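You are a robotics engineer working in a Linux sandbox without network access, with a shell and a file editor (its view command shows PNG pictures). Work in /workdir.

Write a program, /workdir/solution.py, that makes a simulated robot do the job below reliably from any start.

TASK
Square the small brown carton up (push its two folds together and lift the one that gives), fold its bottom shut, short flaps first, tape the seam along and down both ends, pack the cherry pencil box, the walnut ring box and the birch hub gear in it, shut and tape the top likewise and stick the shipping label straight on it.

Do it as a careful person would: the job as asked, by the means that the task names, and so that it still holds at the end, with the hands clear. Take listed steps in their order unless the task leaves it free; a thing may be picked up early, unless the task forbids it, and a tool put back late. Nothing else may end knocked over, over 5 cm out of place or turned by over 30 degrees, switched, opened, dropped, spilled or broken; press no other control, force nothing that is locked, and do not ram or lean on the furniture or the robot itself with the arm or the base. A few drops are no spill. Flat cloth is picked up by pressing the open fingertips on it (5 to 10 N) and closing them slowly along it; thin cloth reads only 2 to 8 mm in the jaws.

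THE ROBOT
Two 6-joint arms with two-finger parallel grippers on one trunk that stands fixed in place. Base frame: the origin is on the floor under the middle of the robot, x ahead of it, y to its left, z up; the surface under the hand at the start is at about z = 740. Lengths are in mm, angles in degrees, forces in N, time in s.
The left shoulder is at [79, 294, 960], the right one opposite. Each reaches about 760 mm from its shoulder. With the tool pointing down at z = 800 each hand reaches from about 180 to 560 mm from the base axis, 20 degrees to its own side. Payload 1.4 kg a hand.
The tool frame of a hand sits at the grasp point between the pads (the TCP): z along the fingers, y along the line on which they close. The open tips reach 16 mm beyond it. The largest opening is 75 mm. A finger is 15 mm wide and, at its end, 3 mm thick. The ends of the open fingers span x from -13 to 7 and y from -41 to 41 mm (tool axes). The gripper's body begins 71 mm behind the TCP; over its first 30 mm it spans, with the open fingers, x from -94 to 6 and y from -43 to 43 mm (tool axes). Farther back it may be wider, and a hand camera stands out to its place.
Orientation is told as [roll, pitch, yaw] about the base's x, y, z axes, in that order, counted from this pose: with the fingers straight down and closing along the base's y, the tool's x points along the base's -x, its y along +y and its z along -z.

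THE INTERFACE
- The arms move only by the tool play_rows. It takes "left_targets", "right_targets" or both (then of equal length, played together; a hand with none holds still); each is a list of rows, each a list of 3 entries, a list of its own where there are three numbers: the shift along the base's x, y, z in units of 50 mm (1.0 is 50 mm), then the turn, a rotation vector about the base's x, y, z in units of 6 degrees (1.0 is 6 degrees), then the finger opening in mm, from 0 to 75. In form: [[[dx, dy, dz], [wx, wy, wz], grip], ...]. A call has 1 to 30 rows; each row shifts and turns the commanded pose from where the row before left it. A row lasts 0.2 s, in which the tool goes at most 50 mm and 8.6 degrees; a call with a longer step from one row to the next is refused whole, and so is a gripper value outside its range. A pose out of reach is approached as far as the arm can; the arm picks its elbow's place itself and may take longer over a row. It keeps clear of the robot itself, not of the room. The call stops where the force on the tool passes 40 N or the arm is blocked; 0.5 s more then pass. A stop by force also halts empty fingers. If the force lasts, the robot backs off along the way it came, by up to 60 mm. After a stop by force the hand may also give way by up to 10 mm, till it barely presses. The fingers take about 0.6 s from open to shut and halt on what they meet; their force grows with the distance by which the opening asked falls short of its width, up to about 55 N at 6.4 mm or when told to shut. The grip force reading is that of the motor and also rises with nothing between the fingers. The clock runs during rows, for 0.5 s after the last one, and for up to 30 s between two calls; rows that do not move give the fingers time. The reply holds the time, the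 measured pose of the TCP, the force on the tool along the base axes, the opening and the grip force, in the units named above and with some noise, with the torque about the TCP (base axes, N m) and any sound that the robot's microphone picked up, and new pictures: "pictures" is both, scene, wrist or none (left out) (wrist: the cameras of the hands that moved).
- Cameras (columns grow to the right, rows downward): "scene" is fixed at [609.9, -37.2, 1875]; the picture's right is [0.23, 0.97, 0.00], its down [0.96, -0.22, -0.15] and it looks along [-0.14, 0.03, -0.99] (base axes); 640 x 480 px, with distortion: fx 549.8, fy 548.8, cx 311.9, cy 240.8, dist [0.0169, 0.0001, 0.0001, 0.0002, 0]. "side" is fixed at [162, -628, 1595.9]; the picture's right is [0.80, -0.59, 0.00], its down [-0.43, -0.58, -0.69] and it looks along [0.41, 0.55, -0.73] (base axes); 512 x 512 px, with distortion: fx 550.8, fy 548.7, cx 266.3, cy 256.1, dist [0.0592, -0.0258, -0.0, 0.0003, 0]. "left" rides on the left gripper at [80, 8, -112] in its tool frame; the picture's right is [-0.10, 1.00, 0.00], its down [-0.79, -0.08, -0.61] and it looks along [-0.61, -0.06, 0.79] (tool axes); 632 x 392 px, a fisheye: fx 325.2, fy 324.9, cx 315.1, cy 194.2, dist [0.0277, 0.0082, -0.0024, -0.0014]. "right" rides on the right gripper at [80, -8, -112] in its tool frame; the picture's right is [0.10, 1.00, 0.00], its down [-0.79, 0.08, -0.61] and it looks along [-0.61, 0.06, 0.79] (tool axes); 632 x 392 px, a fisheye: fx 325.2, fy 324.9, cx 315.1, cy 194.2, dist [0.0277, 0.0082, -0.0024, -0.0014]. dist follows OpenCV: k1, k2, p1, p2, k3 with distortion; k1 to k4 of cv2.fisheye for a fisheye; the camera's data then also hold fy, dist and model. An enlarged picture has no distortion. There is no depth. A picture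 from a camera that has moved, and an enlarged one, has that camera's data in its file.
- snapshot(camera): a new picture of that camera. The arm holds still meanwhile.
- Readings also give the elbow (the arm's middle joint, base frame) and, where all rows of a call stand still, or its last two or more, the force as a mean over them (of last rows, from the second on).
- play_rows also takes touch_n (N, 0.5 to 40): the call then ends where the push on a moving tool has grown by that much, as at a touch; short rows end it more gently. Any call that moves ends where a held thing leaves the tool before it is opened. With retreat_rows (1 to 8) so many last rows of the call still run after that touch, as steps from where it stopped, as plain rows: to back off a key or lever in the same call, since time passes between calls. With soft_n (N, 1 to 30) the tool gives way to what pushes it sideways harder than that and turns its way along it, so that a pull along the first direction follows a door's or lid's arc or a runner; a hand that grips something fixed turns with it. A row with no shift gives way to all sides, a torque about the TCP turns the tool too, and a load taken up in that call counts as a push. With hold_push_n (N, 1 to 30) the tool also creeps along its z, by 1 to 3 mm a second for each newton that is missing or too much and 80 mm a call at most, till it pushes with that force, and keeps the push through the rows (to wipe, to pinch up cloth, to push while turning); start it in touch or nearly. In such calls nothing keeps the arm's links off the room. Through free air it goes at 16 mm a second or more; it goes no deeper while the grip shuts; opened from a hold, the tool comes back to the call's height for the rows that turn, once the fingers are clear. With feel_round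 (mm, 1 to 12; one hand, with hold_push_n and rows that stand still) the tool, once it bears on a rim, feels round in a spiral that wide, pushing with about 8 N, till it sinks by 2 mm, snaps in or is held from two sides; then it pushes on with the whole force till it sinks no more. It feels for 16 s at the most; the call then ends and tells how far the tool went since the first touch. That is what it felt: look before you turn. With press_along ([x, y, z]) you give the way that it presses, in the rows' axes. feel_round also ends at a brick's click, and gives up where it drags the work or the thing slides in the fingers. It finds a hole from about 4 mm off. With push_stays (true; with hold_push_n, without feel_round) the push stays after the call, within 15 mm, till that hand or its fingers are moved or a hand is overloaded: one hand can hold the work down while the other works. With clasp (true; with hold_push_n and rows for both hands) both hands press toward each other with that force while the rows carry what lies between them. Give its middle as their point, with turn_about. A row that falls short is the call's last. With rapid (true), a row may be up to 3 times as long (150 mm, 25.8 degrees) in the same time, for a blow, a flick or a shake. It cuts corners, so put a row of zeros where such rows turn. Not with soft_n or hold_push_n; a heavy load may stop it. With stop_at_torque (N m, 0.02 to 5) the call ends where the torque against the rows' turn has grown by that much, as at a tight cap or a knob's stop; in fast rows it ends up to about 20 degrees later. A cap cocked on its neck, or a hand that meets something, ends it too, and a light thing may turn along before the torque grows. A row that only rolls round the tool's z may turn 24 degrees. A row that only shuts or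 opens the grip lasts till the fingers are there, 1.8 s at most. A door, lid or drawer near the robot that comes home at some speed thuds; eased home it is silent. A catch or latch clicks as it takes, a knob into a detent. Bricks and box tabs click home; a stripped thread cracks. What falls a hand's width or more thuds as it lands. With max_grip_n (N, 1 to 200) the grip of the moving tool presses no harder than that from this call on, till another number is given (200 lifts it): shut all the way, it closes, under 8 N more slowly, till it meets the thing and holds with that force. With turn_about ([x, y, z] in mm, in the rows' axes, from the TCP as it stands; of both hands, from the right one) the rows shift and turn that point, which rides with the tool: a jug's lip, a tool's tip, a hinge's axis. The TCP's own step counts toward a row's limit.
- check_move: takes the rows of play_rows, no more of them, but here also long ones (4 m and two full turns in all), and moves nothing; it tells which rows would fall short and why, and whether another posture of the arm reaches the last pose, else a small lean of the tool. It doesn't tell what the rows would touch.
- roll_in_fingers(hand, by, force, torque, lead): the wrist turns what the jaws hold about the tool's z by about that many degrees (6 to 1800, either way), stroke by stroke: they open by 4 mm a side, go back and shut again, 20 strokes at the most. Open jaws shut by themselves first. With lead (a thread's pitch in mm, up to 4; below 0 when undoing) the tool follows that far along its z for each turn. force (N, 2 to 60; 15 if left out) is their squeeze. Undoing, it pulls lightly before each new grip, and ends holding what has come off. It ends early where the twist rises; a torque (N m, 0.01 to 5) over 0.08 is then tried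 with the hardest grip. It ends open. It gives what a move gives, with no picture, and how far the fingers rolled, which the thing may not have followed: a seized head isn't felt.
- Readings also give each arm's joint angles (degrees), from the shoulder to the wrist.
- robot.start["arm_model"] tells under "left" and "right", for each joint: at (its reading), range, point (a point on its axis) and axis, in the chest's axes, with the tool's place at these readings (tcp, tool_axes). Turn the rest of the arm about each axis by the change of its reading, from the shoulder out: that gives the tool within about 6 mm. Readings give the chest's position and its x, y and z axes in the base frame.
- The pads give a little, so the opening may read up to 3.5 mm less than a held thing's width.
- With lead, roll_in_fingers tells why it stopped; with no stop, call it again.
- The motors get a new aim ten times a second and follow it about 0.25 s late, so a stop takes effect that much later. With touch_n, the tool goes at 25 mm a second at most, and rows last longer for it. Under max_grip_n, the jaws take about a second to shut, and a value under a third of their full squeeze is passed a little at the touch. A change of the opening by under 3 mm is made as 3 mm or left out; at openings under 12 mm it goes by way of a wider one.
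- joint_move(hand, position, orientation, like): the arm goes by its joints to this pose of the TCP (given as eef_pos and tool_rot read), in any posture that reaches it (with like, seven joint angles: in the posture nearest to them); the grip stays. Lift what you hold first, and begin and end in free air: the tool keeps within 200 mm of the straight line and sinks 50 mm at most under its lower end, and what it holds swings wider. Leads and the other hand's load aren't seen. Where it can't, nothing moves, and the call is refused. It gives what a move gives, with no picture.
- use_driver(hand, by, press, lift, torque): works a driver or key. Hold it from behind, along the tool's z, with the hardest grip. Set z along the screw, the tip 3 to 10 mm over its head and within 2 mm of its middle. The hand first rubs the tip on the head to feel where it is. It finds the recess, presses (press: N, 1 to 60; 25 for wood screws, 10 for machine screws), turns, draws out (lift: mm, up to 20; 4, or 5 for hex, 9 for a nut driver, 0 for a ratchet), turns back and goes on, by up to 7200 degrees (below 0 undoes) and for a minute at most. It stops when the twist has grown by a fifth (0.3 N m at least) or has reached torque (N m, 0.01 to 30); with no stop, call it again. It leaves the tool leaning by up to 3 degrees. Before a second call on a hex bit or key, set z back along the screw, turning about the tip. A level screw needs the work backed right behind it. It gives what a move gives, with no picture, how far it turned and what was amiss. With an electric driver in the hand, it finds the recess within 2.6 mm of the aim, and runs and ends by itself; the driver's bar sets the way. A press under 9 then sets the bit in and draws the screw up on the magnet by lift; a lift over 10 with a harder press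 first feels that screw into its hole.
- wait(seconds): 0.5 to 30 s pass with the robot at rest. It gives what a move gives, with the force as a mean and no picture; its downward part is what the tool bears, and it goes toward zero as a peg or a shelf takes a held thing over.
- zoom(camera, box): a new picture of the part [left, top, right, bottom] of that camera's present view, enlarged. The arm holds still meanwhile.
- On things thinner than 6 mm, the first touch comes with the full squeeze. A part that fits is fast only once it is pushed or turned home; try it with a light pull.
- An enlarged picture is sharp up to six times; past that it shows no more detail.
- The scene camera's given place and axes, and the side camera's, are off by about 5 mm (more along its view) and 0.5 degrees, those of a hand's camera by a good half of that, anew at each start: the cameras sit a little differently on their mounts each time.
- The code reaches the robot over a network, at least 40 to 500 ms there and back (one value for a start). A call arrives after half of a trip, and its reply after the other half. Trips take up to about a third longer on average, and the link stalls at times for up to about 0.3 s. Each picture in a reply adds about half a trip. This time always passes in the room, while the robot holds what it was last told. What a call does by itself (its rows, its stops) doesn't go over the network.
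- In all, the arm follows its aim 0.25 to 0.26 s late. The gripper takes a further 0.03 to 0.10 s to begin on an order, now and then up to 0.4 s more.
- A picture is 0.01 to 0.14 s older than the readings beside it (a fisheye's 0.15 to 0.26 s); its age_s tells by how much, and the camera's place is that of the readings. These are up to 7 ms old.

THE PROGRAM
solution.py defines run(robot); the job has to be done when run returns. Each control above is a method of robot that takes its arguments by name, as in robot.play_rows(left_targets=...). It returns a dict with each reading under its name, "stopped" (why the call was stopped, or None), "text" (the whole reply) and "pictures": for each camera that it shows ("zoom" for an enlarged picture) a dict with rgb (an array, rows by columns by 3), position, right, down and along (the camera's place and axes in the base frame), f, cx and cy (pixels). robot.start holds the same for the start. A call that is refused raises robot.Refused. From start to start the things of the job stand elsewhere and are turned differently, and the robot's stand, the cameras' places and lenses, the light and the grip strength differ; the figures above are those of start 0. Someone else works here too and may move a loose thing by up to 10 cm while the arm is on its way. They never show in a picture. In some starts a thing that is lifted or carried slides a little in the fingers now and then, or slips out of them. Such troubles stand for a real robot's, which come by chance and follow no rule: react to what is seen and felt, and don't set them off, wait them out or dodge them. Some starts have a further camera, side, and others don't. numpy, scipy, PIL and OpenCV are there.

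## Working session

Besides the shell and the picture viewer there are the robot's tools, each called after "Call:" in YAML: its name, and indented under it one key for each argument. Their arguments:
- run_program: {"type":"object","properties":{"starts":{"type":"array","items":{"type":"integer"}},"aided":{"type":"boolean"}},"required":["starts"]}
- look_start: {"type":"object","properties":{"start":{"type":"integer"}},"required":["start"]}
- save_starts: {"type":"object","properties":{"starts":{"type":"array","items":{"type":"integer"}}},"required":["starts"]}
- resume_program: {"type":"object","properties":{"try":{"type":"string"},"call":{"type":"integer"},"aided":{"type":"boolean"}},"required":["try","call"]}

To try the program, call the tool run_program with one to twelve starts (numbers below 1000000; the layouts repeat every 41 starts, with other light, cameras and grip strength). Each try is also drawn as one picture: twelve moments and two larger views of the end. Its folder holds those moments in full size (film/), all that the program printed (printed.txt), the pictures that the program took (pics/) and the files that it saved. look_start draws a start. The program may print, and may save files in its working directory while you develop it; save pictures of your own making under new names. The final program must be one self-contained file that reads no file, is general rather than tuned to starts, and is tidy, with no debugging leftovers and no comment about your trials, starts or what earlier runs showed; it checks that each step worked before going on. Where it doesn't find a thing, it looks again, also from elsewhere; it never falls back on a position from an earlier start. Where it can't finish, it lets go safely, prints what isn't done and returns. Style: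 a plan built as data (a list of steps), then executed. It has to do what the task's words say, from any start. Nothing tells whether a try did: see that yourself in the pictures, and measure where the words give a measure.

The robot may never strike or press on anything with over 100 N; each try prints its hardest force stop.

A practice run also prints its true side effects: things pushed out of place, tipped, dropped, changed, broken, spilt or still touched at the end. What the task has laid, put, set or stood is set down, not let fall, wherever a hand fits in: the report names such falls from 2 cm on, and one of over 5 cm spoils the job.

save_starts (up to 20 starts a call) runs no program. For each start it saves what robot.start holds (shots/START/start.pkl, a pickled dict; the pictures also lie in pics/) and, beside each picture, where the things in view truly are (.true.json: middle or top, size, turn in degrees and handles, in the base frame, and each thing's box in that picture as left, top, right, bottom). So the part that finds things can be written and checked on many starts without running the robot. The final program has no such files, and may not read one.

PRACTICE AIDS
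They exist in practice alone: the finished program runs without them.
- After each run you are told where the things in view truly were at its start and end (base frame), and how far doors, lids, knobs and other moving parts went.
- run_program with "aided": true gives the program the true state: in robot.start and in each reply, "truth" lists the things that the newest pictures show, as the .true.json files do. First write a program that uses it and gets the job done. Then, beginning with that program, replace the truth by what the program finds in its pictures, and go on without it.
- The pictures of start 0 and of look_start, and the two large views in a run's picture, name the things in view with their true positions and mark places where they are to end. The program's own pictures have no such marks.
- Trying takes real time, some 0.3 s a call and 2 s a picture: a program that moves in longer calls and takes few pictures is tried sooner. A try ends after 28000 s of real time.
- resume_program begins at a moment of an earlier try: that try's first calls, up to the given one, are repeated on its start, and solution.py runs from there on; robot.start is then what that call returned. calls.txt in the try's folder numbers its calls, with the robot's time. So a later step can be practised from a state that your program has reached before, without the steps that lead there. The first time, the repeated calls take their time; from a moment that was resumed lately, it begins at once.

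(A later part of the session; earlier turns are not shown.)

```bash
cd /workdir && cat src/c_view.py src/d_box.py src/d_things.py
```

```text
# ----------------------------------------------------------------------------- pictures

class View:
    """A picture and its camera."""

    def __init__(self, picture):
        self.rgb = np.asarray(picture['rgb'], np.float32)
        self.eye = np.array(picture['position'], float)
        self.axes = np.c_[picture['right'], picture['down'], picture['along']]
        self.f, self.centre = vec(picture['f'], picture.get('fy', picture['f'])), vec(picture['cx'], picture['cy'])
        self.fisheye = picture.get('model') == 'fisheye'
        self.dist = np.array(picture.get('dist', np.zeros(5)), float)
        self.size = vec(*self.rgb.shape[1::-1])
        self.hidden = np.zeros(self.rgb.shape[:2], np.uint8)
        self.images = {}

    def image(self, kind):
        if kind not in self.images:
            self.images[kind] = kind(self.rgb)
        return self.images[kind]

    def moved(self, shift, spin):
        view = copy.copy(self)
        view.eye, view.axes = self.eye + shift, turn(spin) @ self.axes
        return view

    def bend(self, r):
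        k = self.dist
        if self.fisheye:
            r = np.arctan(r)
            return r * (1 + r ** 2 * (k[0] + r ** 2 * (k[1] + r ** 2 * (k[2] + r ** 2 * k[3]))))
        return r * (1 + r ** 2 * k[0] + np.minimum(r, 1) ** 4 * k[1])

    def project(self, points):
        p = (points - self.eye) @ self.axes
        flat = p[..., :2] / np.maximum(p[..., 2:], 1e-3)
        r = norm(flat)[..., None] + 1e-9
        return self.centre + self.f * flat * self.bend(r) / r

    def rays(self, pixels):
        bent = (pixels - self.centre) / self.f
        table = tan(np.linspace(0, 80, 400))
        r = norm(bent)[..., None] + 1e-9
        flat = bent * np.interp(r, self.bend(table), table) / r
        return unit(np.concatenate([flat, np.ones_like(r)], -1)) @ self.axes.T

    def on_level(self, pixels, z):
        rays = self.rays(pixels)
        return self.eye + rays * (z - self.eye[2]) / rays[..., 2:]

    def hide(self, points):
        """Marks the part of the picture that these points span as hidden."""
        if ((points - self.eye) @ self.axes[:, 2] > 5).all():
            hull = cv2.convexHull(np.clip(self.project(points), -5000, 5000).astype(np.int32))
            cv2.fillConvexPoly(self.hidden, hull, 1)
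            cv2.polylines(self.hidden, [hull], True, 1, 7)

    def hide_balls(self, balls):
        ring = np.array([heading(a) for a in range(0, 360, 30)]) @ self.axes.T
        for ball in balls:
            self.hide(ball[:3] + ball[3] * ring)

    def without(self, blocks):
        view = copy.copy(self)
        view.hidden = self.hidden.copy()
        for block in blocks:
            view.hide(block.corners())
        return view

    def shows(self, pixels, border=4):
        inside = ((pixels > border) & (pixels < self.size - border)).all(-1)
        return inside & (sample(self.hidden, pixels) == 0)


def gripper_hulls(opening):
    """Corner points of both fingers and of the gripper's body, in tool axes."""
    finger = np.array([(x, y + opening / 2, z) for z, xs, ys in ((16, (-10, 4), (0, 3)), (-15, (-22, 5), (0, 13)),
                                                                 (-55, (-60, 7), (0, 28)), (-71, (-60, 7), (0, 28)))
                       for x in xs for y in ys])
    body = np.array([(x, y, z) for x in (-60, 8) for y in (-46, -15, 15, 46) for z in (-66, -110)], float)
    return finger, finger * (1, -1, 1), body


def sample(image, pixels):
    flat = pixels.reshape(-1, 2)
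    values = ndimage.map_coordinates(image, flat.T[::-1], order=1, mode='nearest')
    return values.reshape(pixels.shape[:-1])


def warmth(rgb):
    """How brown each pixel is: about 0 for the grey table and the robot, 1 for card and wood."""
    rgb = cv2.GaussianBlur(rgb, (0, 0), 0.7)
    tint = (rgb[..., 0] - rgb[..., 2]) / (rgb.sum(-1) + 25)
    grey = np.percentile(tint[rgb.sum(-1) > 120], 15)
    return np.clip((tint - grey - 0.03) / 0.16, 0, 1)


def faint_warmth(rgb):
    return np.minimum(2.2 * warmth(rgb), 1)


def redness(rgb):
    rgb = cv2.GaussianBlur(rgb, (0, 0), 0.7)
    return np.clip((rgb @ vec(1, -2, 1) / (rgb.sum(-1) + 25) - 0.06) / 0.22, 0, 1)


def lightness(rgb):
    """Paper against darker things, with the print taken out."""
    return np.log(cv2.morphologyEx(cv2.GaussianBlur(rgb.mean(-1), (0, 0), 0.7), cv2.MORPH_CLOSE, np.ones((5, 5))) + 5) / 0.3


def coolness(rgb):
    """The grey table against the walls, the floor and the next table."""
    rgb = cv2.GaussianBlur(rgb, (0, 0), 1)
    return (rgb[..., 2] - rgb[..., 1]) / (rgb.sum(-1) + 25) / 0.04


def paleness(rgb):
    """Paper against the table and darker things, with the print taken out."""
    light = cv2.morphologyEx(cv2.GaussianBlur(rgb.min(-1), (0, 0), 0.7), cv2.MORPH_CLOSE, np.ones((5, 5)))
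    return np.clip(light / np.percentile(light, 99.7) * 2.2 - 1.1, 0, 1)


def outline(view, blocks, step=7):
    """Points on the blocks' outline against the background: block, local place, pixel, outward direction."""
    which, local, pixels, outward = [], [], [], []
    for i, block in enumerate(blocks):
        eye = (view.eye - block.c) @ block.axes / block.half
        for k, a, b in itertools.product(range(3), (-1, 1), (-1, 1)):
            if (a * eye[k - 1] > 1) == (b * eye[k - 2] > 1):
                continue
            n = int(min(2 * block.half[k] * view.f[0] / norm(view.eye - block.c) / step, 30))
            if n == 0:
                continue
            edge = np.roll(np.c_[np.linspace(-1, 1, n + 2)[1:-1], np.full(n, b), np.full(n, a)], k, 1)
            px = view.project(block.points(edge))
            across = unit(view.project(block.points(edge) + block.axes[:, k]) - px + 1e-12) @ [[0, 1], [-1, 0]]
            inner = view.project(block.points(edge * np.roll([1, 0.99, 0.99], k)))
            across *= np.sign(((px - inner) * across).sum(-1, keepdims=True))
            which, local, pixels, outward = which + [i] * n, local + [edge], pixels + [px], outward + [across]
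    if not which:
        return np.zeros(0, int), np.zeros((0, 3)), np.zeros((0, 2)), np.zeros((0, 2))
    which, local, pixels, outward = np.array(which), np.vstack(local), np.vstack(pixels), np.vstack(outward)
    free = view.shows(pixels)
    for reach in (1.5, 4):
        rays = view.rays(pixels + reach * outward)
        for block in blocks:
            free &= np.isinf(block.depth(view.eye, rays))
    return which[free], local[free], pixels[free], outward[free]


def located(blocks, which, local):
    c, half, axes = (np.array([getattr(b, name) for b in blocks])[which] for name in ('c', 'half', 'axes'))
    return c + (axes @ (local * half)[..., None])[..., 0]


def edges_near(image, pixels, outward, reach):
    """For each point, how far outward the image steps down most within its reach, and by how much."""
    steps = np.arange(-1, 1.001, 0.5 / (reach.max(initial=0) + 4)) * (reach.max(initial=0) + 4)
    profile = sample(image, pixels[:, None] + steps[:, None] * outward[:, None])
    drop = ndimage.correlate1d(profile, np.r_[1, 2, 3, 3, 3, 2, 0, -2, -3, -3, -3, -2, -1] / 14, mode='nearest')
    far = np.abs(steps) / (reach[:, None] + 3)
    best = np.clip(np.where(far < 1, drop * (1 - 0.4 * far ** 2), -1).argmax(1), 1, len(steps) - 2)
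    before, peak, after = (drop[np.arange(len(best)), best + k] for k in (-1, 0, 1))
    return steps[best] + 0.5 * np.clip((after - before) / (4 * peak - 2 * before - 2 * after + 1e-6), -1, 1), peak


def search(views, model, guesses, shifts, kind=warmth, step=8):
    """How well the best of the guesses does, each shifted over the table (its first two numbers), and that one."""
    best = -1, guesses[0]
    for guess in guesses:
        blocks, total, count = model(guess), np.zeros(len(shifts)), 5
        for view in views:
            bare = copy.copy(view)
            bare.hidden = np.zeros((1, 1))
            which, local, _, outward = outline(bare, blocks, step=np.interp(step, (5, 8), (4.5, 12)))
            points, across = located(blocks, which, local) + shifts[:, None], 0.8 * step * outward @ view.axes[:, :2].T
            inner, outer = view.project(points - across), view.project(points + across)
            drop = np.clip(sample(view.image(kind), inner) - sample(view.image(kind), outer), -1, 1)
            total, count = total + np.where(view.shows(inner) & view.shows(outer), drop, 0.3).sum(1), count + len(which)
        if total.max() / count > best[0]:
            best = total.max() / count, np.r_[guess[:2] + shifts[total.argmax(), :2], guess[2:]]
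    return best


def fit(views, model, guess, spread, sway, kind=warmth):
    """Moves a model's outline onto the edges in the views, whose cameras may move as sway allows.

    The unknowns are counted in standard deviations. Returns them, their covariance, and for each view
    how many points of the outline it shows and how many of those lie on an edge."""
    n = len(guess)

    def scene(s):
        moves = (sway @ s[n:]).reshape(-1, 6)
        return model(guess + spread * s[:n]), [view.moved(move[:3], move[3:]) for view, move in zip(views, moves)]

    def shifts(s):
        blocks, moved = scene(s)
        return np.concatenate([((view.project(located(blocks, *m[:2])) - m[2]) * m[3]).sum(-1)
                               for view, m in zip(moved, marks)])

    s = np.zeros(n + sway.shape[1])
    for wide in (1.5, 1, 0.5, 0.25, 0.1, 0):
        blocks, moved = scene(s)
        marks = [outline(view, blocks) for view in moved]
        cuts = np.cumsum([len(m[0]) for m in marks])[:-1]
        J = np.stack([shifts(s + d) / 0.01 for d in 0.01 * np.eye(len(s))], -1)
        blur = np.hypot(0.7, 0.7 * np.concatenate([view.f[0] / norm(located(blocks, *m[:2]) - view.eye)
                                                   for view, m in zip(moved, marks)]))
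        reach = np.clip(wide * norm(J), 2 * blur, 40)
        found = [edges_near(view.image(kind), m[2], m[3], r) for view, m, r in zip(views, marks, np.split(reach, cuts))]
        offset, strength = (np.concatenate(f) for f in zip(*found))
        step = np.zeros(len(s))
        for scale in np.geomspace(reach, np.maximum(1.5 * blur, reach / 4), 6):
            weight = np.clip(2.5 * strength - 0.4, 0, 1) / (1 + ((J @ step - offset) / scale) ** 2) ** 2 / (5 * blur ** 2)
            H = J.T @ (weight[:, None] * J) + np.eye(len(s))
            step = np.linalg.solve(H, J.T @ (weight * offset) - s)
        s = s + step
    on_edge = np.split((strength > 0.25) & (np.abs(J @ step - offset) < 2.2 * blur), cuts)
    return s, np.linalg.inv(H), np.array([(len(e), e.sum()) for e in on_edge])


class Eyes:
    """Takes pictures, finds things in them, and learns on the way how the cameras and the arms are off."""

    PART = {'scene': slice(0, 6), LEFT: slice(6, 27), RIGHT: slice(27, 48)}

    def __init__(self, rig):
        self.rig, self.scene_error = rig, np.zeros(6)
        self.doubt = linalg.block_diag(np.diag(vec(4, 4, 7, 0.4, 0.4, 0.4) ** 2), rig.left.doubt(), rig.right.doubt())
        self.scene = View(rig.robot.start['pictures']['scene'])

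    @property
    def error(self):
        return np.r_[self.scene_error, self.rig.left.error, self.rig.right.error]

    def forget(self, hand):
        """The passing joint offsets do not outlast a long move."""
        passing = self.PART[hand].start + np.arange(6, 12)
        self.doubt[passing], self.doubt[:, passing] = 0, 0
        self.doubt[passing, passing] = Arm.DOUBT[6:12] ** 2
        self.rig.arms[hand].believe(self.rig.arms[hand].error * (np.arange(21) // 6 != 1))

    def look(self, camera='scene', around=None, size=None):
        """A new view; that of the scene camera may be enlarged to show so many millimetres around a point."""
        self.rig.rest()
        if around is None:
            view = View(self.rig.call('snapshot', camera=camera)['pictures'][camera])
        else:
            whole = self.scene
            half = min(size / 2 * whole.f[0] / norm(around - whole.eye), whole.size[1] / 2) * whole.size / whole.size[1]
            middle = np.clip(whole.project(around), half, whole.size - half)
            box = [int(v) for v in (*(middle - half), *(middle + half))]
            view = View(self.rig.call('zoom', camera=camera, box=box)['pictures']['zoom'])

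        def placement(error):
            if camera == 'scene':
                return view.eye + error[:3], turn(error[3:6]) @ view.axes
            arm, error = self.rig.arms[camera], error[self.PART[camera]]
            (tcp, R), (read_tcp, read_R) = arm.pose(error=error), arm.reading
            return tcp + R @ read_R.T @ (view.eye - read_tcp), R @ turn(error[18:]) @ read_R.T @ view.axes

        eye, axes = placement(self.error)
        nudged = [placement(self.error + d) for d in 0.01 * np.eye(48)]
        view.response = np.array([np.r_[e - eye, turn_of(a @ axes.T)] for e, a in nudged]).T / 0.01
        view.eye, view.axes, view.error = eye, axes, self.error
        for hand, arm in self.rig.arms.items():
            tcp, R = arm.pose()
            if hand == camera:
                for hull in gripper_hulls(arm.width):
                    view.hide(tcp + hull @ R.T)
            else:
                view.hide_balls(arm_balls(hand, arm.angles(), arm.width) + (0, 0, 0, 4))
            if arm.cargo is not None:
                view.hide_balls(placed(arm.cargo, tcp, R))
        return view.without([PLATFORM, HEAD])

    def updated(self, view):
        move = view.response @ (self.error - view.error)
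        return view.moved(move[:3], move[3:])

    def locate(self, views, model, guesses, spread, least=0.55, **options):
        """The model's numbers that fit the views best, or None where they do not show it."""
        spread, n = np.array(spread, float), len(spread)
        root = np.linalg.cholesky(self.doubt + 1e-9 * np.eye(48))
        U, S, Vt = np.linalg.svd(np.vstack([view.response for view in views]) @ root, full_matrices=False)
        views = [self.updated(view) for view in views]
        fits = [(guess, *fit(views, model, guess, spread, U * S, **options)) for guess in np.array(guesses, float)]
        guess, s, covariance, counts = max(fits, key=lambda f: f[3].sum(0) @ (-0.5, 1) - f[1] @ f[1] / 2)
        shown, on_edge = counts.T
        self.last = s, covariance, counts
        if on_edge.sum() < max(12, least * shown.sum()):
            return None
        if (on_edge >= (least - 0.1) * shown - 5).all() and norm(s[n:]) < 3 + len(s[n:]) ** 0.5:
            basis = root @ Vt.T
            self.learn(basis @ s[n:], basis @ (np.eye(len(S)) - covariance[n:, n:]) @ basis.T)
        return guess + spread * s[:n]

    def learn(self, change, gain):
        error = self.error + change
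        self.scene_error, self.doubt = error[:6], self.doubt - gain
        for hand, arm in self.rig.arms.items():
            arm.believe(error[self.PART[hand]])

    def touched(self, hand, level, point=TIP, doubt=1.2):
        """Learns from a touch that this point of the tool is at this height."""
        def height(error):
            tcp, R = self.rig.arms[hand].pose(error=error[self.PART[hand]])
            return (tcp + R @ point)[2]

        self.rig.rest()
        miss = level - height(self.error)
        slope = np.array([height(self.error + d) - height(self.error) for d in 0.01 * np.eye(48)]) / 0.01
        along, variance = self.doubt @ slope, slope @ self.doubt @ slope + doubt ** 2
        if abs(miss) < 4 * variance ** 0.5 + 3:
            self.learn(along * miss / variance, np.outer(along, along) / variance)
        return miss

    def vantage(self, hand, target, blocks, sights=(), distance=(290, 430), height=(35, 85)):
        """Joint angles near the present ones from which the hand's camera sees the target from a new side."""
        random, n = np.random.default_rng(len(sights)), 6000
        rise = random.uniform(*height, (n, 1))
        sight = cos(rise) * heading(random.uniform(-180, 180, n)) - sin(rise) * Z
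        R = aim(sight, random.normal(size=(n, 3))) @ turn(24 * Y)
        q = inverse(hand, target - random.uniform(*distance, (n, 1)) * sight - R @ vec(80, 8 * SIDE[hand], -112), R)
        cost = np.abs((q - self.rig.arms[hand].q) * RATES).max(1) + np.where(leeway(q) < 8, np.inf, 0)
        for other in sights:
            cost += 4 * np.maximum(35 - np.degrees(np.arccos(np.clip(sight @ other, -1, 1))), 0)
        best = np.argsort(cost)[:min(300, np.isfinite(cost).sum())]
        free = best[self.rig.gap(hand, q[best], 75, blocks) > 40]
        if not len(free):
            raise Fault(f'the {hand} hand finds no place to look from')
        return q[free[0]], sight[free[0]]

# ----------------------------------------------------------------------------- the carton

LENGTH, WIDTH, HEIGHT, FLAP, BOARD = 220.0, 150.0, 101.0, 76.0, 3.0
STEP = 4.0                                              # the short flaps hinge so far below the long ones
LYING, ON_FLAPS, UPRIGHT = 'lying', 'on its flaps', 'upright'
NEAR, FAR = 'near', 'far'
NUMBERS = 'x', 'y', 'yaw', 'shear', LEFT, RIGHT, NEAR, FAR


class Box:
    """The carton: its place, its heading from the left end to the right, the angle at its near left
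    corner, and how far each flap on the rim is folded. Lying, its rim faces the robot."""

    def __init__(self, numbers, stance):
        self.numbers, self.stance = np.array(numbers, float), stance
        x, y, self.yaw, self.shear = self.numbers[:4]
        self.u, self.w, self.up = heading(self.yaw), heading(self.yaw + 90), Z
        if stance == LYING:
            self.w, self.up = Z, -self.w
            self.middle = vec(x, y, TABLE + BOARD + WIDTH / 2 * sin(self.shear))
        else:
            self.middle = vec(x, y, TABLE + HEIGHT / 2 + (FLAP if stance == ON_FLAPS else BOARD))
        self.s = cos(self.shear) * self.u + sin(self.shear) * self.w

    def __getitem__(self, name):
        return self.numbers[NUMBERS.index(name)]

    def but(self, stance=None, **changes):
        return Box([changes.get(name, self[name]) for name in NUMBERS], stance or self.stance)

    def at(self, along=0, across=0, up=0):
        """A point measured from the middle of the rim."""
        return self.middle + along * self.u + across * self.w + (up + HEIGHT / 2) * self.up

    def crease(self, flap):
        """The middle of a flap's crease, the direction of the crease, and the way inward."""
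        sign = 1 if flap in (LEFT, NEAR) else -1
        if flap in HANDS:
            inward = sign * np.cross(self.s, self.up)
            return self.at(-sign * LENGTH / 2, 0, -STEP) - BOARD / 2 * inward, self.s, inward
        return self.at() - sign * (WIDTH * self.s + BOARD * self.w) / 2, self.u, sign * self.w

    def plates(self):
        plates, lower = [], 0 if self.stance == UPRIGHT else FLAP
        for flap in NUMBERS[4:]:
            hinge, along, inward = self.crease(flap)
            length, height = (WIDTH, HEIGHT - 2 * STEP) if flap in HANDS else (LENGTH, HEIGHT)
            folded = cos(self[flap]) * self.up + sin(self[flap]) * inward
            for way, size in ((-self.up, (length + 2, BOARD, height + lower)), (folded, (length - 2, BOARD, FLAP))):
                plates.append(Block(hinge + size[2] / 2 * way, size, np.c_[along, np.cross(way, along), way]))
        return plates

    def bulk(self):
        """One block round it all."""
        axes = np.c_[self.u, self.w, self.up]
        points = np.vstack([plate.corners() for plate in self.plates()]) @ axes
        return Block(axes @ (points.max(0) + points.min(0)) / 2, np.ptp(points, axis=0), axes)


def flat_box(x, y, yaw):
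    return Box((x, y, yaw, 2, 0, 0, 0, 0), LYING)

# ----------------------------------------------------------------------------- the other things

class Thing:
    """Something that lies on the table at a place (x, y, yaw). All else is given in its own axes: the blocks
    whose outline shows in a kind of image, the blocks and balls that cover it, and how wide it is in the jaws."""

    def __init__(self, name, kind, shape, bulk=None, balls=None, width=0, weight=0, middle=(0, 0, 0), period=360, sketch=None):
        self.name, self.kind, self.shape, self.bulk, self.balls = name, kind, shape, bulk or shape, np.array(balls)
        self.width, self.weight, self.middle, self.period = width, weight, vec(*middle), period
        self.sketch = sketch or shape
        self.span = 2 * max(norm(block.c[:2]) + norm(block.half[:2]) for block in self.shape)

    def model(self, place):
        return set_down(self.shape, *place)

    def rough(self, place):
        return set_down(self.sketch, *place)

    def blocks(self, place):
        return set_down(self.bulk, *place)

    def cover(self, place):
        return laid(self.balls, place)


def laid(balls, places):
    places = np.asarray(places, float)
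    return placed(balls, places * LEVEL + TABLE * Z, turn(places[..., 2:] * Z))


def standing(x, y, size):
    return Block((x, y, size[2] / 2), size)


GUN = Thing('tape gun', redness, [Block((-89, -17.5, 29), (127, 21, 30)), *drum((36, 8.5, 54), 37.5, 1)],
            [standing(-89, -17.5, (128, 22, 46)), *drum((36, 8.5, 29), 54, 58, n=4), standing(122, -36, (64, 54, 58))],
            [(x, -17.5, 29, 19) for x in (-137, -110, -80, -50)] + [(141.5, -50.5, z, 13) for z in (14, 31, 48)]
            + [(36 + 30 * cos(a), 8.5 + 30 * sin(a), 31, 28) for a in range(0, 360, 60)] + [(110, -25, 22, 22)],
            width=22, weight=3.8, middle=(25, 0, 30))
PENCIL_BOX = Thing('pencil box', warmth, [standing(0, 0, (150, 48, 34))],
                   balls=[(x, 0, 17, 29) for x in range(-54, 55, 27)], width=48, weight=1, middle=(0, 0, 17), period=180)
RING_BOX = Thing('ring box', warmth, [standing(0, 0, (52, 52, 40))],
                 balls=[(0, 0, 20, 38)], width=52, weight=0.5, middle=(0, 0, 20), period=90)
GEAR = Thing('hub gear', faint_warmth, [Block((0, 0, 6), (54, 4.5, 12), turn(a * Z)) for a in range(0, 180, 30)]
             + drum((0, 0, 6), 19, 12, n=4) + drum((0, 0, 14), 12.5, 28, n=4), drum((0, 0, 14), 28, 28, n=4),
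             balls=[(0, 0, 10, 29)], width=53, weight=0.2, middle=(0, 0, 8), period=30, sketch=drum((0, 0, 8), 24, 16, n=3))
LABEL = Thing('label', paleness, [Block((0, 0, 75), (114, 76, 0.4))], [standing(28, 0, (120, 122, 74)), standing(-44, 0, (28, 76, 76))])
FLAT_CARTON = Thing('carton', warmth, [standing(0, 0, (373, 253, 8))], period=180,
                    balls=[(182.5 * x / 6, 122.5 * y / 4, 4, 4) for x in range(-6, 7) for y in range(-4, 5) if abs(x) == 6 or abs(y) == 4])
PLACARD = Thing('placard', lightness, [Block((-21, 0, 130), (1, 421, 300), turn(30 * Y))],
                [Block((x, 0, 130), (4, 424, 304), turn(lean * Y)) for x, lean in ((-21, 30), (76, -10))] + [Block((3, 0, -40), (198, 424, 100))])
TABLE_TOP = Thing('table', coolness, [Block((0, 0, 0), (700, 1200, 0.2))])
WALLS = [standing(0, 700, (3000, 200, 1500)), standing(450, 0, (200, 3000, 1500))]
ITEMS = PENCIL_BOX, RING_BOX, GEAR
```

```bash
cd /workdir && cat src/e_job.py src/e_survey.py
```

```text
# ----------------------------------------------------------------------------- the workplace

PARKED = vec(-10, -25, 110, 55, 90, 0)
WORK_YAW = -39.0                                        # the carton's heading at which both arms reach all they must


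def together(*poses):
    """Waypoints by hand, from a row of poses of both hands."""
    return {hand: [pose[hand] for pose in poses] for hand in poses[0]}


def backed(at, by, grip=None):
    """The same pose, drawn back along the fingers."""
    return At(at.p - by * at.R[:, 2], at.R, at.grip if grip is None else grip, STILL)


def raised(at, by, grip=None):
    return At(at.p + by * Z, at.R, at.grip if grip is None else grip, STILL)


class Job:
    """The robot and what it knows of the things on the table."""

    def __init__(self, rig):
        self.rig, self.eyes, self.arms = rig, rig.eyes, rig.arms
        self.move, self.left, self.right = rig.move, rig.left, rig.right
        self.table = self.box = self.opening_place = self.spot = self.label = self.held = None
        self.places, self.taken, self.packed = {}, {}, []

    def things(self, *without):
        return [block for thing, place in self.places.items() if thing not in without for block in thing.blocks(place)]

    def loose(self, *without):
        return self.things(*without) + (self.box.plates() if self.box else [])

    def walls(self):
        return [] if self.table is None else set_down(WALLS, *self.table)

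    def blocks(self, *without):
        return self.loose(*without) + self.walls()

    def room(self, balls, places):
        """How far these balls, laid at each of the places, are from the things that must stay where they are."""
        return np.min([block.gap(laid(balls, places)) for block in self.things(*ITEMS)], 0)

    def margin(self, points):
        """How far inside the table's edges these points lie."""
        top = TABLE_TOP.model(self.table)[0]
        return (top.half - np.abs((points - top.c) @ top.axes))[..., :2].min(-1)

    def ease(self, hand, poses, opening, blocks):
        """How much the arm has to spare in these poses, in its joints and all round; below 0 they will not do."""
        q = np.array([self.arms[hand].joints(at) for at in poses])
        if leeway(q).min() < 9:
            return leeway(q).min() - 9
        balls = arm_balls(hand, q, opening)
        room = [block.gap(balls).min() for block in blocks] + [(balls[:, 4:, 2] - balls[:, 4:, 3]).min() - TABLE + 8]
        return min(leeway(q).min() - 9, gap_to_trunk(balls).min() - 15, 2 * min(room) - 10)

    def go(self, **goals):
        for hand, goal in goals.items():
            self.rig.travel(hand, goal, self.blocks())

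    def park(self, *hands):
        self.go(**{hand: PARKED for hand in hands if norm(self.arms[hand].q - PARKED) > 10})

    def look_from_elsewhere(self, hand, target, sights, **options):
        q, sight = self.eyes.vantage(hand, target, self.blocks(), sights, **options)
        self.go(**{hand: q})
        sights.append(sight)
        return self.eyes.look(hand)

    def fit_box(self, views, **spread):
        """Fits the carton's outline; the numbers named may be about so far from what is believed."""
        loose = dict.fromkeys(NUMBERS[4:], 1.5) if self.box.shear > 5 else {}
        spread = {'x': 12, 'y': 12, 'yaw': 5, **loose, **spread}

        def model(numbers):
            return self.box.but(**dict(zip(spread, numbers))).plates()

        guess = np.array([self.box[name] for name in spread])
        turned = [guess + a * (np.arange(len(guess)) == 2) for a in (0, -8, 8, -16, 16, -26, 26)]
        views = [view.without(self.things(PLACARD)) for view in views]
        guesses = [guess] + [search([self.eyes.updated(view)], model, turned, grid(120, 8))[1] for view in views[:2]]
        found = self.eyes.locate(views, model, guesses, list(spread.values()))
        if found is not None:
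            self.box = self.box.but(**dict(zip(spread, found)))
        return found is not None

    def fit_thing(self, views, thing):
        place = self.places[thing]
        turned = [place + (0, 0, a) for a in np.linspace(-45, 45, 13) if abs(a) <= thing.period / 2]
        views = [view.without(self.loose(thing)) for view in views]
        guesses = [place] + [search([self.eyes.updated(view)], thing.model, turned, grid(130, 5), thing.kind, 5)[1] for view in views]
        found = self.eyes.locate(views, thing.model, guesses, (10, 10, 6), kind=thing.kind)
        if found is not None:
            self.places[thing] = found
        return found is not None

    def seek(self, name, fits, middle, size, hands, free):
        """Looks from above and from these hands until the views fit; the free hands may move for a better look."""
        views, sights = [self.eyes.look(around=middle, size=size)] + [self.eyes.look(hand) for hand in hands], []
        for hand in (*free, *free, None):
            if fits(views):
                return
            if hand:
                views = [self.look_from_elsewhere(hand, middle, sights), self.eyes.look(around=middle, size=size)]
        raise Fault(f'the {name} is not to be seen')

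    def find(self, thing, *hands, free=()):
        middle = thing.model(self.places[thing])[0].c
        self.seek(thing.name, lambda views: self.fit_thing(views, thing), middle, thing.span + 240, hands, free)
        return self.places[thing]

    def find_box(self, *hands, free=(), **spread):
        self.seek('carton', lambda views: self.fit_box(views, **spread), self.box.middle, 520, hands, free)
        return self.box

    def study_box(self, hands=HANDS, looks=2, **spread):
        """Looks at the carton from several sides, which also tells where the hands truly are."""
        views, sights = [self.eyes.look(around=self.box.middle, size=520)], []
        for hand in hands:
            for _ in range(looks):
                views.append(self.look_from_elsewhere(hand, self.box.middle, sights))
            self.park(hand)
        if not self.fit_box(views, **spread):
            self.find_box(free=hands, **spread)
        return self.box


# ----------------------------------------------------------------------------- picking and putting

class Hold:
    """A hand's hold on a thing: the fingertips and the tool axes, in the thing's own axes."""

    def __init__(self, hand, thing, tip, R, width=None, worth=25):
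        self.hand, self.thing, self.tip, self.R, self.worth = hand, thing, vec(*tip), R, worth
        self.width = width or thing.width
        self.opening = min(75, self.width + 30)

    def at(self, place, up=0, back=0, grip=None):
        axes = turn(place[2] * Z)
        return backed(At(vec(place[0], place[1], TABLE + up) + axes @ self.tip, axes @ self.R), back, grip)

    def in_hand(self, points):
        return (points - self.tip) @ self.R + TIP

    def cargo(self):
        return np.c_[self.in_hand(self.thing.balls[:, :3]), self.thing.balls[:, 3]]

    def ease(self, job, place, blocks):
        return job.ease(self.hand, [self.at(place, *offset) for offset in ((0, 0), (25, 70))], self.opening, blocks)


def easiest(job, holds):
    """Of these holds on a thing, the easiest and the thing's place as it counts for that hold; None if none will do."""
    thing, blocks = holds[0].thing, job.blocks(holds[0].thing)
    ways = [(hold, job.places[thing] + (0, 0, a)) for hold in holds for a in range(0, 360, thing.period)]
    ease = [min(hold.ease(job, place, blocks), hold.worth) for hold, place in ways]
    return ways[np.argmax(ease)] if max(ease) >= 0 else None


def holds_it(job, hold):
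    return -5 < job.arms[hold.hand].width - hold.width < 4


def check_hold(job, hold):
    if not holds_it(job, hold):
        raise Fault(f'the {hold.thing.name} is not in the fingers')


def reach_for(job, hold):
    """Brings the open fingers round a thing, looking on the way; false if it is not where it was."""
    hand, thing = hold.hand, hold.thing
    job.go(**{hand: hold.at(job.places[thing], 25, 70, hold.opening)})
    for speed, offsets in ((15, [(25, 40), (25, 10)]), (8, [(0, 0)])):
        before, q = job.places[thing], job.arms[hand].q
        place = job.find(thing, hand, free=[hand])
        if norm(hold.at(place).p - hold.at(before).p) > 20 or abs(place[2] - before[2]) > 20 or norm(job.arms[hand].q - q) > 15:
            return False
        job.move(speed, **{hand: [hold.at(place, *offset) for offset in offsets]})
        job.rig.settle(hand, within=2.5)
    return True


def pick(job, *holds):
    """Takes a thing up from the table by one of these holds."""
    thing = holds[0].thing
    for _ in range(6):
        if not (way := easiest(job, holds)):
            raise Fault(f'the {thing.name} is out of reach')
        hold, job.places[thing] = way
        if not reach_for(job, hold):
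            continue
        hand, arm, place = hold.hand, job.arms[hold.hand], job.places[thing]
        job.move(rows=5, **{hand: At(grip=0)})
        job.rig.show('grip', [hand])
        if holds_it(job, hold):
            job.held, arm.load, arm.cargo = hold, (thing.weight, hold.in_hand(thing.middle)), hold.cargo()
            job.taken.setdefault(thing, []).append(job.places.pop(thing))
            job.move(15, **{hand: [hold.at(place, 30), hold.at(place, 50, 60)]})
            check_hold(job, hold)
            return hold
        job.move(rows=3, **{hand: At(grip=hold.opening)})
        job.move(20, **{hand: hold.at(place, 25, 70)})
    raise Fault(f'the {thing.name} could not be taken')


def release(job, hold, by):
    arm = job.arms[hold.hand]
    check_hold(job, hold)
    job.held = arm.load = arm.cargo = None
    job.move(rows=2, **{hold.hand: At(push=-1 * Z)})
    job.move(rows=4, **{hold.hand: At(grip=min(75, hold.width + by), push=STILL)})


def put(job, hold, place):
    """Sets what is held down on the table."""
    hand = hold.hand
    job.arms[hand].point = TIP
    job.go(**{hand: hold.at(place, 50, 60)})
    job.move(15, **{hand: [hold.at(place, 30), hold.at(place, 15)]})
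    job.move(5, **{hand: hold.at(place)})
    release(job, hold, 30)
    job.move(20, **{hand: hold.at(place, 25, 70)})
    job.places[hold.thing] = np.array(place, float)

# ----------------------------------------------------------------------------- the survey

LOOKOUTS = {LEFT: ((-120, 380), (60, 230)), RIGHT: ((-120, -430), (60, -230))}      # places on the table, in its axes


def find_table(job):
    """Finds the placard, and from there the table, whose back and left edges are walls."""
    def fitted(thing, views, guesses, reach):
        found = [search(some, thing.model, guesses, grid(reach, 13), thing.kind, 13)[1] for some in (views, views[:1], views[1:3])]
        return job.eyes.locate(views, thing.model, found, (20, 20, 4), 0.45, kind=thing.kind)

    views = []
    for swing in (0, -25, 12):
        job.go(**dict.fromkeys(HANDS, PARKED - swing * np.eye(6)[0]))
        views = [job.eyes.look(camera) for camera in ('scene', *HANDS)] + views
        placard = fitted(PLACARD, views, [vec(700, -100, a) for a in range(-48, 49, 6)], 420)
        if placard is not None:
            job.places[PLACARD] = placard
            guesses = [placard - 220 * heading(placard[2]) + a * Z for a in range(-16, 17, 2)]
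            job.table = fitted(TABLE_TOP, [view.without(job.things()) for view in views], guesses, 200)
            if job.table is not None:
                return
    raise Fault('the table is not to be seen')


def scan(job, view, thing, yaws):
    """The places on the table where a view may show a thing, each with how well it does."""
    step, view = np.clip(thing.span / 25, 5, 10), job.eyes.updated(view).without(job.loose())
    spots = grid(900, step) + job.table * LEVEL + TABLE * Z
    pixels = view.project(spots + thing.shape[0].c[2] * Z)
    near = ndimage.maximum_filter(np.where(view.hidden, 0, view.image(thing.kind)), 15)
    spots = spots[view.shows(pixels) & (job.margin(spots) > 0) & (sample(near, pixels) > 0.4)]
    tiles = [spots[(spots // 200 == tile).all(1)] for tile in np.unique(spots // 200, axis=0)]
    return [search([view], thing.rough, [vec(*tile.mean(0)[:2], a) for a in yaws], tile - tile.mean(0), thing.kind, step) for tile in tiles]


def look_round(job, sights):
    views = [job.eyes.look()]
    for hand, spots in LOOKOUTS.items():
        for x, y in spots:
            target = set_down([standing(x, y, STILL)], *job.table)[0].c
            views.append(job.look_from_elsewhere(hand, target, sights.setdefault((x, y), []), distance=(400, 560), height=(45, 85)))
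        job.park(hand)
    return views


def discover(job, thing, views, sights):
    """Searches the whole table for a thing, and has a closer look at the likeliest places."""
    yaws = job.table[2] + (np.arange(-54, 55, 6) if thing.period == 360 else np.arange(0, thing.period, 6))
    for looked in range(3):
        found = sorted(((*f, view) for view in views for f in scan(job, view, thing, yaws)), key=lambda f: -f[0])
        for score, job.places[thing], view in [f for f in found if f[0] > 0.45 - 0.06 * looked][:3]:
            if job.fit_thing([view, job.eyes.look(around=thing.model(job.places[thing])[0].c, size=thing.span + 240)], thing):
                return
            del job.places[thing]
        views[:] = views[-5:] + look_round(job, sights)
    raise Fault(f'the {thing.name} is not to be seen')


def survey(job):
    """Finds everything; what is found is left out of the search for the rest."""
    sights = {}
    views = look_round(job, sights)
    for thing in (FLAT_CARTON, GUN, LABEL, *ITEMS):
        discover(job, thing, views, sights)
    x, y, yaw = job.places.pop(FLAT_CARTON)
    job.box = max((flat_box(x, y, wrap(yaw + a)) for a in (0, 180)), key=lambda box: slots_shown(job, box, views))


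def slots_shown(job, box, views):
    """How dark the flat carton is where the slots between its upper flaps should be."""
    points = np.array([[box.at(-35 + off, 3, up) for up in (*range(15, 70, 6), *range(-170, -110, 6))] for off in range(-15, 16)])
    darkness = []
    for view in map(job.eyes.updated, views):
        pixels = view.project(points)
        whole = view.shows(pixels).all(0)
        if whole.sum() > 6:
            profile = sample(view.rgb.sum(-1), pixels[:, whole]).mean(1)
            darkness.append(1 - profile.min() / np.median(profile))
    return np.mean(darkness or [0])
```

```bash
cd /workdir && cat src/f_form.py src/g_flaps.py
```

```text
# ----------------------------------------------------------------------------- forming the carton

FORMING = 410, 0, -75                                   # where the tube is stood to be squared


def on_flat(hand, place, point, up=0, force=0):
    """The shut fingertips on a point of the flat carton, leaning as far as the arm's reach asks."""
    p = vec(*place[:2], TABLE + 7 + up) + turn(place[2] * Z) @ point
    way = p - vec(60, 300 * SIDE[hand], p[2])
    return At(p, tool(yaw_of(way), np.interp(norm(way), (250, 400, 680), (-10, 12, 48))), 0, -force * Z)


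def next_stroke(job):
    """Places that bring the flat carton nearer to its goal, past the things around it; none once it is there."""
    now = job.box.numbers[:3]
    off = (job.opening_place - now) * (1, 1, 0) + wrap(job.opening_place[2] - now[2]) * Z
    room = job.room(FLAT_CARTON.balls, now)
    if (np.abs(off) < (10, 18, 5)).all():
        return []
    steps = np.array([off * LEVEL + aside + a * np.clip(off[2], -42, 42) * Z for aside in grid(90, 15) for a in np.linspace(0, 1, 7)])
    parts = np.linspace(0, 1, 7)
    least = np.min([job.room(FLAT_CARTON.balls, now + t * steps) for t in parts[1:]], 0)
    cost = norm((off - steps) * (1, 1, 4)) + 20 * np.maximum(min(room, job.room(FLAT_CARTON.balls, now + off), 15) - 2 - least, 0)
    return [now + t * steps[cost.argmin()] for t in parts]


def slide_flat(job):
    """Slides the flat carton under the fingertips of both hands to where it can be opened."""
    def pressing(place, *how):
        line = heading(-90 - (places[0][2] + places[-1][2]) / 2)
        return {hand: on_flat(hand, place, -SIDE[hand] * line / np.abs(line / (145, 98, 1)).max(), *how) for hand in HANDS}

    for _ in range(8):
        if not (places := next_stroke(job)):
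            return
        job.go(**pressing(places[0], 70))
        job.move(15, **together(pressing(places[0], 15), pressing(places[0])))
        job.move(rows=4, **pressing(places[0], 0, 7)); job.rig.show('pressed')
        job.move(10, **together(*(pressing(place, 0, 7) for place in places[1:]))); job.rig.show('slid')
        job.move(rows=3, **pressing(places[-1]))
        job.move(15, **pressing(places[-1], 70))
        job.box = flat_box(*places[-1])
        job.park(*HANDS)
        job.find_box(*HANDS, free=HANDS)
    raise Fault('the flat carton does not follow the fingers')


def at_fold(box, hand, out, up, lean):
    """The shut fingers beyond one fold of the flat carton, their flat side toward it."""
    inward = SIDE[hand] * box.u
    return At(box.middle * LEVEL - (186 + out) * inward + (TABLE + up) * Z, aim(tan(lean) * inward - Z, box.up), 0, STILL)


def open_flat(job):
    """Pushes the two folds together and lifts the right one, so that the carton opens into a tube."""
    lean = {LEFT: 22, RIGHT: 0}
    slide_flat(job)
    job.go(**{hand: at_fold(job.box, hand, 20, 90, lean[hand]) for hand in HANDS})
    box = job.find_box(*HANDS)
    job.move(**{hand: at_fold(box, hand, 20, 35, lean[hand]) for hand in HANDS})
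    if norm(job.find_box(*HANDS).middle - box.middle) > 20:
        raise Fault('the carton has been moved')
    box = job.box
    u, out = box.u, {LEFT: 10, RIGHT: 18}
    job.move(**{hand: at_fold(box, hand, out[hand], 14, lean[hand]) for hand in HANDS})
    job.move(6, **{hand: At(at_fold(box, hand, out[hand], -4, 0).p, push=-5 * Z) for hand in HANDS})
    for hand in HANDS:
        print('touch', hand, job.eyes.touched(hand, TABLE + 3 * sin(lean[hand])))
    job.move(8, left=At(job.left.now.p, push=10 * u - 24 * Z), right=at_fold(box, RIGHT, -4, 4, 0))
    job.move(rows=4, right=At(at_fold(box, RIGHT, -6, 4, 0).p, push=-14 * u))
    job.move(rows=4, right=At(push=-22 * u))
    job.rig.show('pushed')
    corner = box.middle * LEVEL + TABLE * Z + ((job.left.now.p - box.middle) @ u + LENGTH + 3) * u

    def lifting(angle, force=0, out=6):
        return At(corner + (out + WIDTH * cos(angle)) * u + (1 + WIDTH * sin(angle) - np.interp(angle, (10, 60), (0, 18))) * Z,
                  aim(-tan(np.interp(angle, (28, 70, 90), (0, 5, 20))) * u - Z, box.up), 0, -force * u)

    job.move(rows=4, right=lifting(9, 22))
    job.move(right=[lifting(a, np.interp(a, (10, 16, 25, 35, 60, 75), (22, 20, 14, 10, 4, 2)))
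                    for a in (11, 13, 16, *range(20, 86, 5))])
    job.rig.show('up')
    job.move(right=[*map(lifting, (70, 55, 40, 25)), lifting(20, out=46), raised(lifting(20, out=46), 110)])
    job.move(rows=3, left=At(push=STILL))
    job.move(left=At(job.left.goal.p - 25 * u + 110 * Z))
    middle = corner - (LENGTH - WIDTH * cos(26)) / 2 * u
    job.box = box.but(x=middle[0], y=middle[1], shear=26)
    if job.find_box(*HANDS, free=HANDS, shear=10)['shear'] < 14:
        raise Fault('the carton stayed flat')


def stand_on_flaps(job):
    """Pinches the upper bottom flap of the lying tube and swings the tube onto its top flaps."""
    def swinging(angle, way, up=0, grip=None, back=0, pitch=0):
        box, end = job.box, job.box.but(ON_FLAPS, **dict(zip(NUMBERS, FORMING)))
        u = heading(box.yaw + way * (end.yaw - box.yaw))
        rim = turn(-angle * u) @ np.cross(u, Z)
        hinge = (1 - way) * (box.crease(FAR)[0] - 40 * box.u) + way * (end.crease(FAR)[0] - 40 * end.u)
        hinge[2] = TABLE + (HEIGHT + FLAP) * sin(angle) + (5 + WIDTH * sin(box.shear)) * cos(angle) + up
        inward = -turn(-pitch * u) @ rim
        return At(hinge + 52 * rim - back * inward, aim(inward + tan(30) * u, -u), grip, STILL)

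    job.park(RIGHT)
    job.go(left=swinging(0, 0, 50, 55, 25, 38))
    job.find_box(LEFT, shear=3)
    job.move(left=swinging(0, 0, -4, 55, 25, 38))
    job.move(10, left=swinging(0, 0, -2, 55, -8, 38))
    job.move(rows=5, left=swinging(0, 0, 15, 0, -4, 38))
    job.rig.show('pinch')
    if job.left.width < 1.2:
        job.move(left=backed(job.left.goal, 40, 55))
        raise Fault('the fingers missed the bottom flap')
    job.move(20, left=[swinging(38, 0.1, 25), swinging(60, 0.6, 25), swinging(90, 1, 25)])
    job.move(8, left=swinging(90, 1, -1))
    job.move(rows=3, left=At(grip=30))
    job.move(left=backed(job.left.goal, 80))
    job.box = job.box.but(ON_FLAPS, **dict(zip(NUMBERS, FORMING)))
    job.study_box([LEFT], 1, shear=5)


def on_diagonal(box, shear, out=0, up=0, force=0):
    """The sides of the shut fingers on the two sharp corners of the standing tube."""
    diagonal, poses = unit(LENGTH * box.u + WIDTH * box.s), {}
    ahead = cos(52) * np.cross(Z, diagonal) - sin(52) * Z
    half = np.hypot(LENGTH + WIDTH * cos(shear), WIDTH * sin(shear)) / 2
    for hand in HANDS:
        inward = SIDE[hand] * diagonal
        poses[hand] = At(box.middle - (half + 5 + out) * inward + 30 * ahead + up * Z,
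                         aim(ahead + tan(17) * inward, np.cross(diagonal, -ahead)), 0, force * inward)
    return poses


def square_up(job):
    """Squeezes the long diagonal past square, so far that the tube springs back square."""
    shear = 138
    for attempt in range(4):
        job.go(**on_diagonal(job.box, job.box.shear, 45, 60))
        box = job.find_box(*HANDS, shear=4)
        job.move(**on_diagonal(box, box.shear, 25))
        job.move(8, **together(on_diagonal(box, box.shear, 3),
                               *(on_diagonal(box, a, force=3) for a in np.linspace(box.shear + 15, shear, 4))))
        job.rig.show('squeezed'); job.rig.seen()
        job.move(10, **together(on_diagonal(box, 100), on_diagonal(box, 80, 25)))
        job.move(**on_diagonal(box, 80, 45, 110))
        job.box = box.but(yaw=yaw_of(LENGTH * box.u + WIDTH * box.s) - atan2(WIDTH, LENGTH), shear=88)
        box = job.find_box(*HANDS, shear=10)
        if box.shear > 86.5:
            return
        shear += 90 - box.shear
    raise Fault('the carton does not stay square')

# ----------------------------------------------------------------------------- the flaps

def pinching_short_flap(box, flap, angle=0, force=0):
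    """The right hand's hold on either short flap."""
    hinge, crease, inward = box.crease(flap)
    along = cos(angle) * Z + sin(angle) * inward
    return At(hinge + 20 * crease + 46 * along, aim(tan(47 if flap == LEFT else 55) * crease - along, -crease), None, -force * Z)


def pinch(job, hand, pose, flaps):
    """Takes a flap between the fingers; pose gives the grasp for the carton as it is found."""
    job.go(**{hand: backed(pose(job.box), 65, 50)})
    job.find_box(hand, **flaps)
    job.move(15, **{hand: [backed(pose(job.box), 50), pose(job.box)]})
    job.move(rows=4, **{hand: At(grip=0)})
    job.rig.show('pinch', [hand])
    if job.arms[hand].width < 1.2:
        job.move(20, **{hand: [At(grip=40), backed(pose(job.box), 65)]})
        raise Fault('the fingers missed the flap')


def let_go(job, hand, back=85, grip=30):
    job.move(rows=3, **{hand: At(grip=grip, push=STILL)})
    job.move(20, **{hand: backed(job.arms[hand].goal, back)})


def take_short_flap(job, flap):
    """Pinches a short flap and carries the carton by it to its place of work."""
    job.park(LEFT)
    pinch(job, RIGHT, lambda box: pinching_short_flap(box, flap, box[flap]), dict(shear=3, right=5))
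    start, job.box = job.box, job.box.but(x=job.spot[0], y=job.spot[1], yaw=WORK_YAW)
    lift = (start.stance == ON_FLAPS) * 6
    job.move(10, 3, right=[raised(pinching_short_flap(box, flap, -lift), 2 * lift + 1) for box in (start, job.box)])
    job.rig.seen()
    job.move(6, 3, right=pinching_short_flap(job.box, flap))


def shift_box(job):
    take_short_flap(job, RIGHT)
    let_go(job, RIGHT)
    job.find_box(RIGHT, free=[RIGHT], shear=3, right=5)


def crease_short_flap(job, flap):
    """Breaks a short flap's stiff crease by bending it in the fingers."""
    take_short_flap(job, flap)
    job.move(8, 4, right=[pinching_short_flap(job.box, flap, a, force=2) for a in (10, 25, 40, 58)])
    job.rig.seen()
    job.move(8, 6, right=[pinching_short_flap(job.box, flap, a, force=1) for a in (40, 27, 22)])
    let_go(job, RIGHT)
    job.box = job.box.but(**{flap: 24})


def on_flap(box, flap, angle, radius, R, force=0, along=0):
    """The shut fingertips on the outside of a flap that is folded by this angle."""
    hinge, crease, inward = box.crease(flap)
    way, outside = sin(angle) * inward + cos(angle) * Z, sin(angle) * Z - cos(angle) * inward
    thick = BOARD / 2 + np.abs(outside @ R) @ vec(7.5, 3, 0)
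    return At(hinge + along * crease + radius * way + thick * outside, R, 0, -force * outside)


def on_short_flap(box, hand, angle, force=0, radius=None):
    inward = box.crease(hand)[2]
    if hand == LEFT:
        lean, tilt = np.interp(angle, (0, 60, 90, 120, 150), (25, 35, 35, 28, 15)), np.interp(angle, (0, 45, 120), (20, 12, 4))
        along, camera = 0, -inward
    else:
        lean, tilt = np.interp(angle, (0, 60, 90), (12, 20, 24)), np.interp(angle, (0, 45, 90), (35, 28, 24))
        along, camera = np.interp(angle, (45, 90), (0, 14)), -inward - tan(np.interp(angle, (0, 90), (36, 44))) * box.w
    return on_flap(box, hand, angle, radius or np.interp(angle, (30, 90), (68, 62)),
                   aim(tan(lean) * inward + tan(tilt) * box.w - Z, camera), force, along)


def fold_short_flaps(job):
    """Pushes both short flaps in; the left is bent so far that it stays, the right hand keeps the right one down."""
    def pushing(angle, force=0, radius=None):
        return {hand: on_short_flap(job.box, hand, min(angle, end), force, radius)
                for hand, end in ((LEFT, 180), (RIGHT, 92))}

    start = min(job.box[LEFT], job.box[RIGHT])
    job.go(**dict(reversed(pushing(start - 25, 0, 125).items())))
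    job.find_box(*HANDS, shear=3, left=5, right=5)
    job.move(15, **together(pushing(start - 28, 0, 72), pushing(start - 12)))
    job.move(8, **together(*(pushing(a, np.interp(a - start, (0, 25), (0.5, 4.2))) for a in np.linspace(start, 92, 6))))
    job.rig.show('92'); job.rig.seen()
    job.move(8, **together(*(pushing(a, 4) for a in (110, 130, 156))))
    job.rig.show('156'); job.rig.seen()
    job.move(10, **together(pushing(130, 3), pushing(110, 2.5), pushing(92, 2.5)))
    job.move(15, left=[on_short_flap(job.box, LEFT, 60), on_short_flap(job.box, LEFT, 25, 0, 130)])
    job.box = job.box.but(left=88, right=90)


def pinching_far_flap(box, angle=0, moment=0):
    along = cos(angle) * Z - sin(angle) * box.w
    return At(box.crease(FAR)[0] - 83 * box.u + 48 * along, aim(tan(60) * box.u - along, -along), None,
              -4 * moment * Z, moment * box.u)


def on_near_flap(box, angle, force=0, radius=None):
    R = aim(tan(np.interp(angle, (0, 90), (33, 40))) * box.w - tan(np.interp(angle, (0, 90), (18, 28))) * box.u - Z, -box.w)
    return on_flap(box, NEAR, angle, radius or np.interp(angle, (50, 90), (68, 60)), R, force, np.interp(angle, (40, 90), (0, 15)))


def on_far_flap(box, angle, force=0, radius=None, grip=26):
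    """The left hand's farther finger on the far flap; at the end the nearer one is on the near flap."""
    at = on_flap(box, FAR, angle, radius or np.interp(angle, (40, 90), (66, 62)), aim(tan(38) * box.u - Z, -box.u), force, -30)
    return At(at.p - (grip / 2 + np.interp(angle, (60, 90), (3, 1.5))) * box.w, at.R, grip, at.push)


def against_each_other(box, near, far):
    """The right hand pushes the near flap, and the left, which holds the far one, pushes back."""
    at, hold = on_near_flap(box, near, np.interp(near, (0, 25), (1, 6.5))), pinching_far_flap(box, far, 0.3)
    return {RIGHT: at, LEFT: At(hold.p, hold.R, None, hold.push[:3] - at.push[:3] * LEVEL,
                                hold.push[3:] - np.cross(at.p - hold.p, at.push[:3]) * Z / 1000)}


def fold_long_flaps(job):
    """The left hand bends the far flap over the short ones, which frees the right hand to push the near one shut."""
    pinch(job, LEFT, lambda box: pinching_far_flap(box, box[FAR]), dict(shear=3))
    box = job.box
    job.move(8, 4, left=[pinching_far_flap(box, a, m) for a, m in ((8, 0.12), (20, 0.2), (32, 0.25), (44, 0.3))])
    job.move(10, right=raised(job.right.goal, 12))
    job.move(right=on_flap(box, RIGHT, 15, 110, on_short_flap(box, RIGHT, 15).R, along=-20))
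    job.move(8, 4, left=pinching_far_flap(box, 63, 0.3))
    job.rig.show('far'); job.rig.seen()
    job.box = box.but(far=62, right=86)
    job.go(right=on_near_flap(box, -20, 0, 125))
    box = job.find_box(RIGHT, x=6, y=6, yaw=3, shear=3, far=6)
    job.move(15, right=on_near_flap(box, -14, 0, 68))
    for angles in (((0, 63), (12, 63), (25, 63)), ((38, 55), (50, 46)), ((62, 44), (75, 44), (85, 44), (93, 44))):
        job.move(8, **together(*(against_each_other(box, *pair) for pair in angles)))
        job.rig.show(f'near {angles[-1]}'); job.rig.seen()
        if norm(job.right.now.p - job.right.goal.p) > 25:
            raise Fault('the near flap does not give')


def hold_long_flaps(job):
    """The left hand leaves the far flap, pushes it shut from outside and ends with a finger on either long flap."""
    job.move(rows=3, right=At(on_near_flap(job.box, 90).p, push=-15 * Z), left=At(push=job.left.push * 0.7))
    job.move(8, left=pinching_far_flap(job.box, 26, 0.05))
    let_go(job, LEFT, 70)
    job.box = job.box.but(near=90, right=90, left=90, far=20)
    job.go(left=on_far_flap(job.box, -5, 0, 135))
    box = job.find_box(LEFT, shear=2, far=8)
    job.move(rows=3, right=At(on_near_flap(box, 90).p, push=-15 * Z))
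    job.move(15, left=[on_far_flap(box, box[FAR] - 22, 0, 100), on_far_flap(box, box[FAR] - 16)])
    for angles in ((box[FAR], 35, 48), (62, 76, 88)):
        job.move(8, left=[on_far_flap(box, a, np.interp(a, (box[FAR], 45), (1, 6))) for a in angles])
        job.rig.show(f'far {angles[-1]}'); job.rig.seen()
    job.move(rows=5, left=on_far_flap(box, 90, 19), right=At(push=-4 * Z))
    job.move(15, right=backed(job.right.goal, 60))
    job.box = box.but(far=90)
    job.find_box(RIGHT, shear=2, far=3, near=3)
    job.rig.show('held')
```

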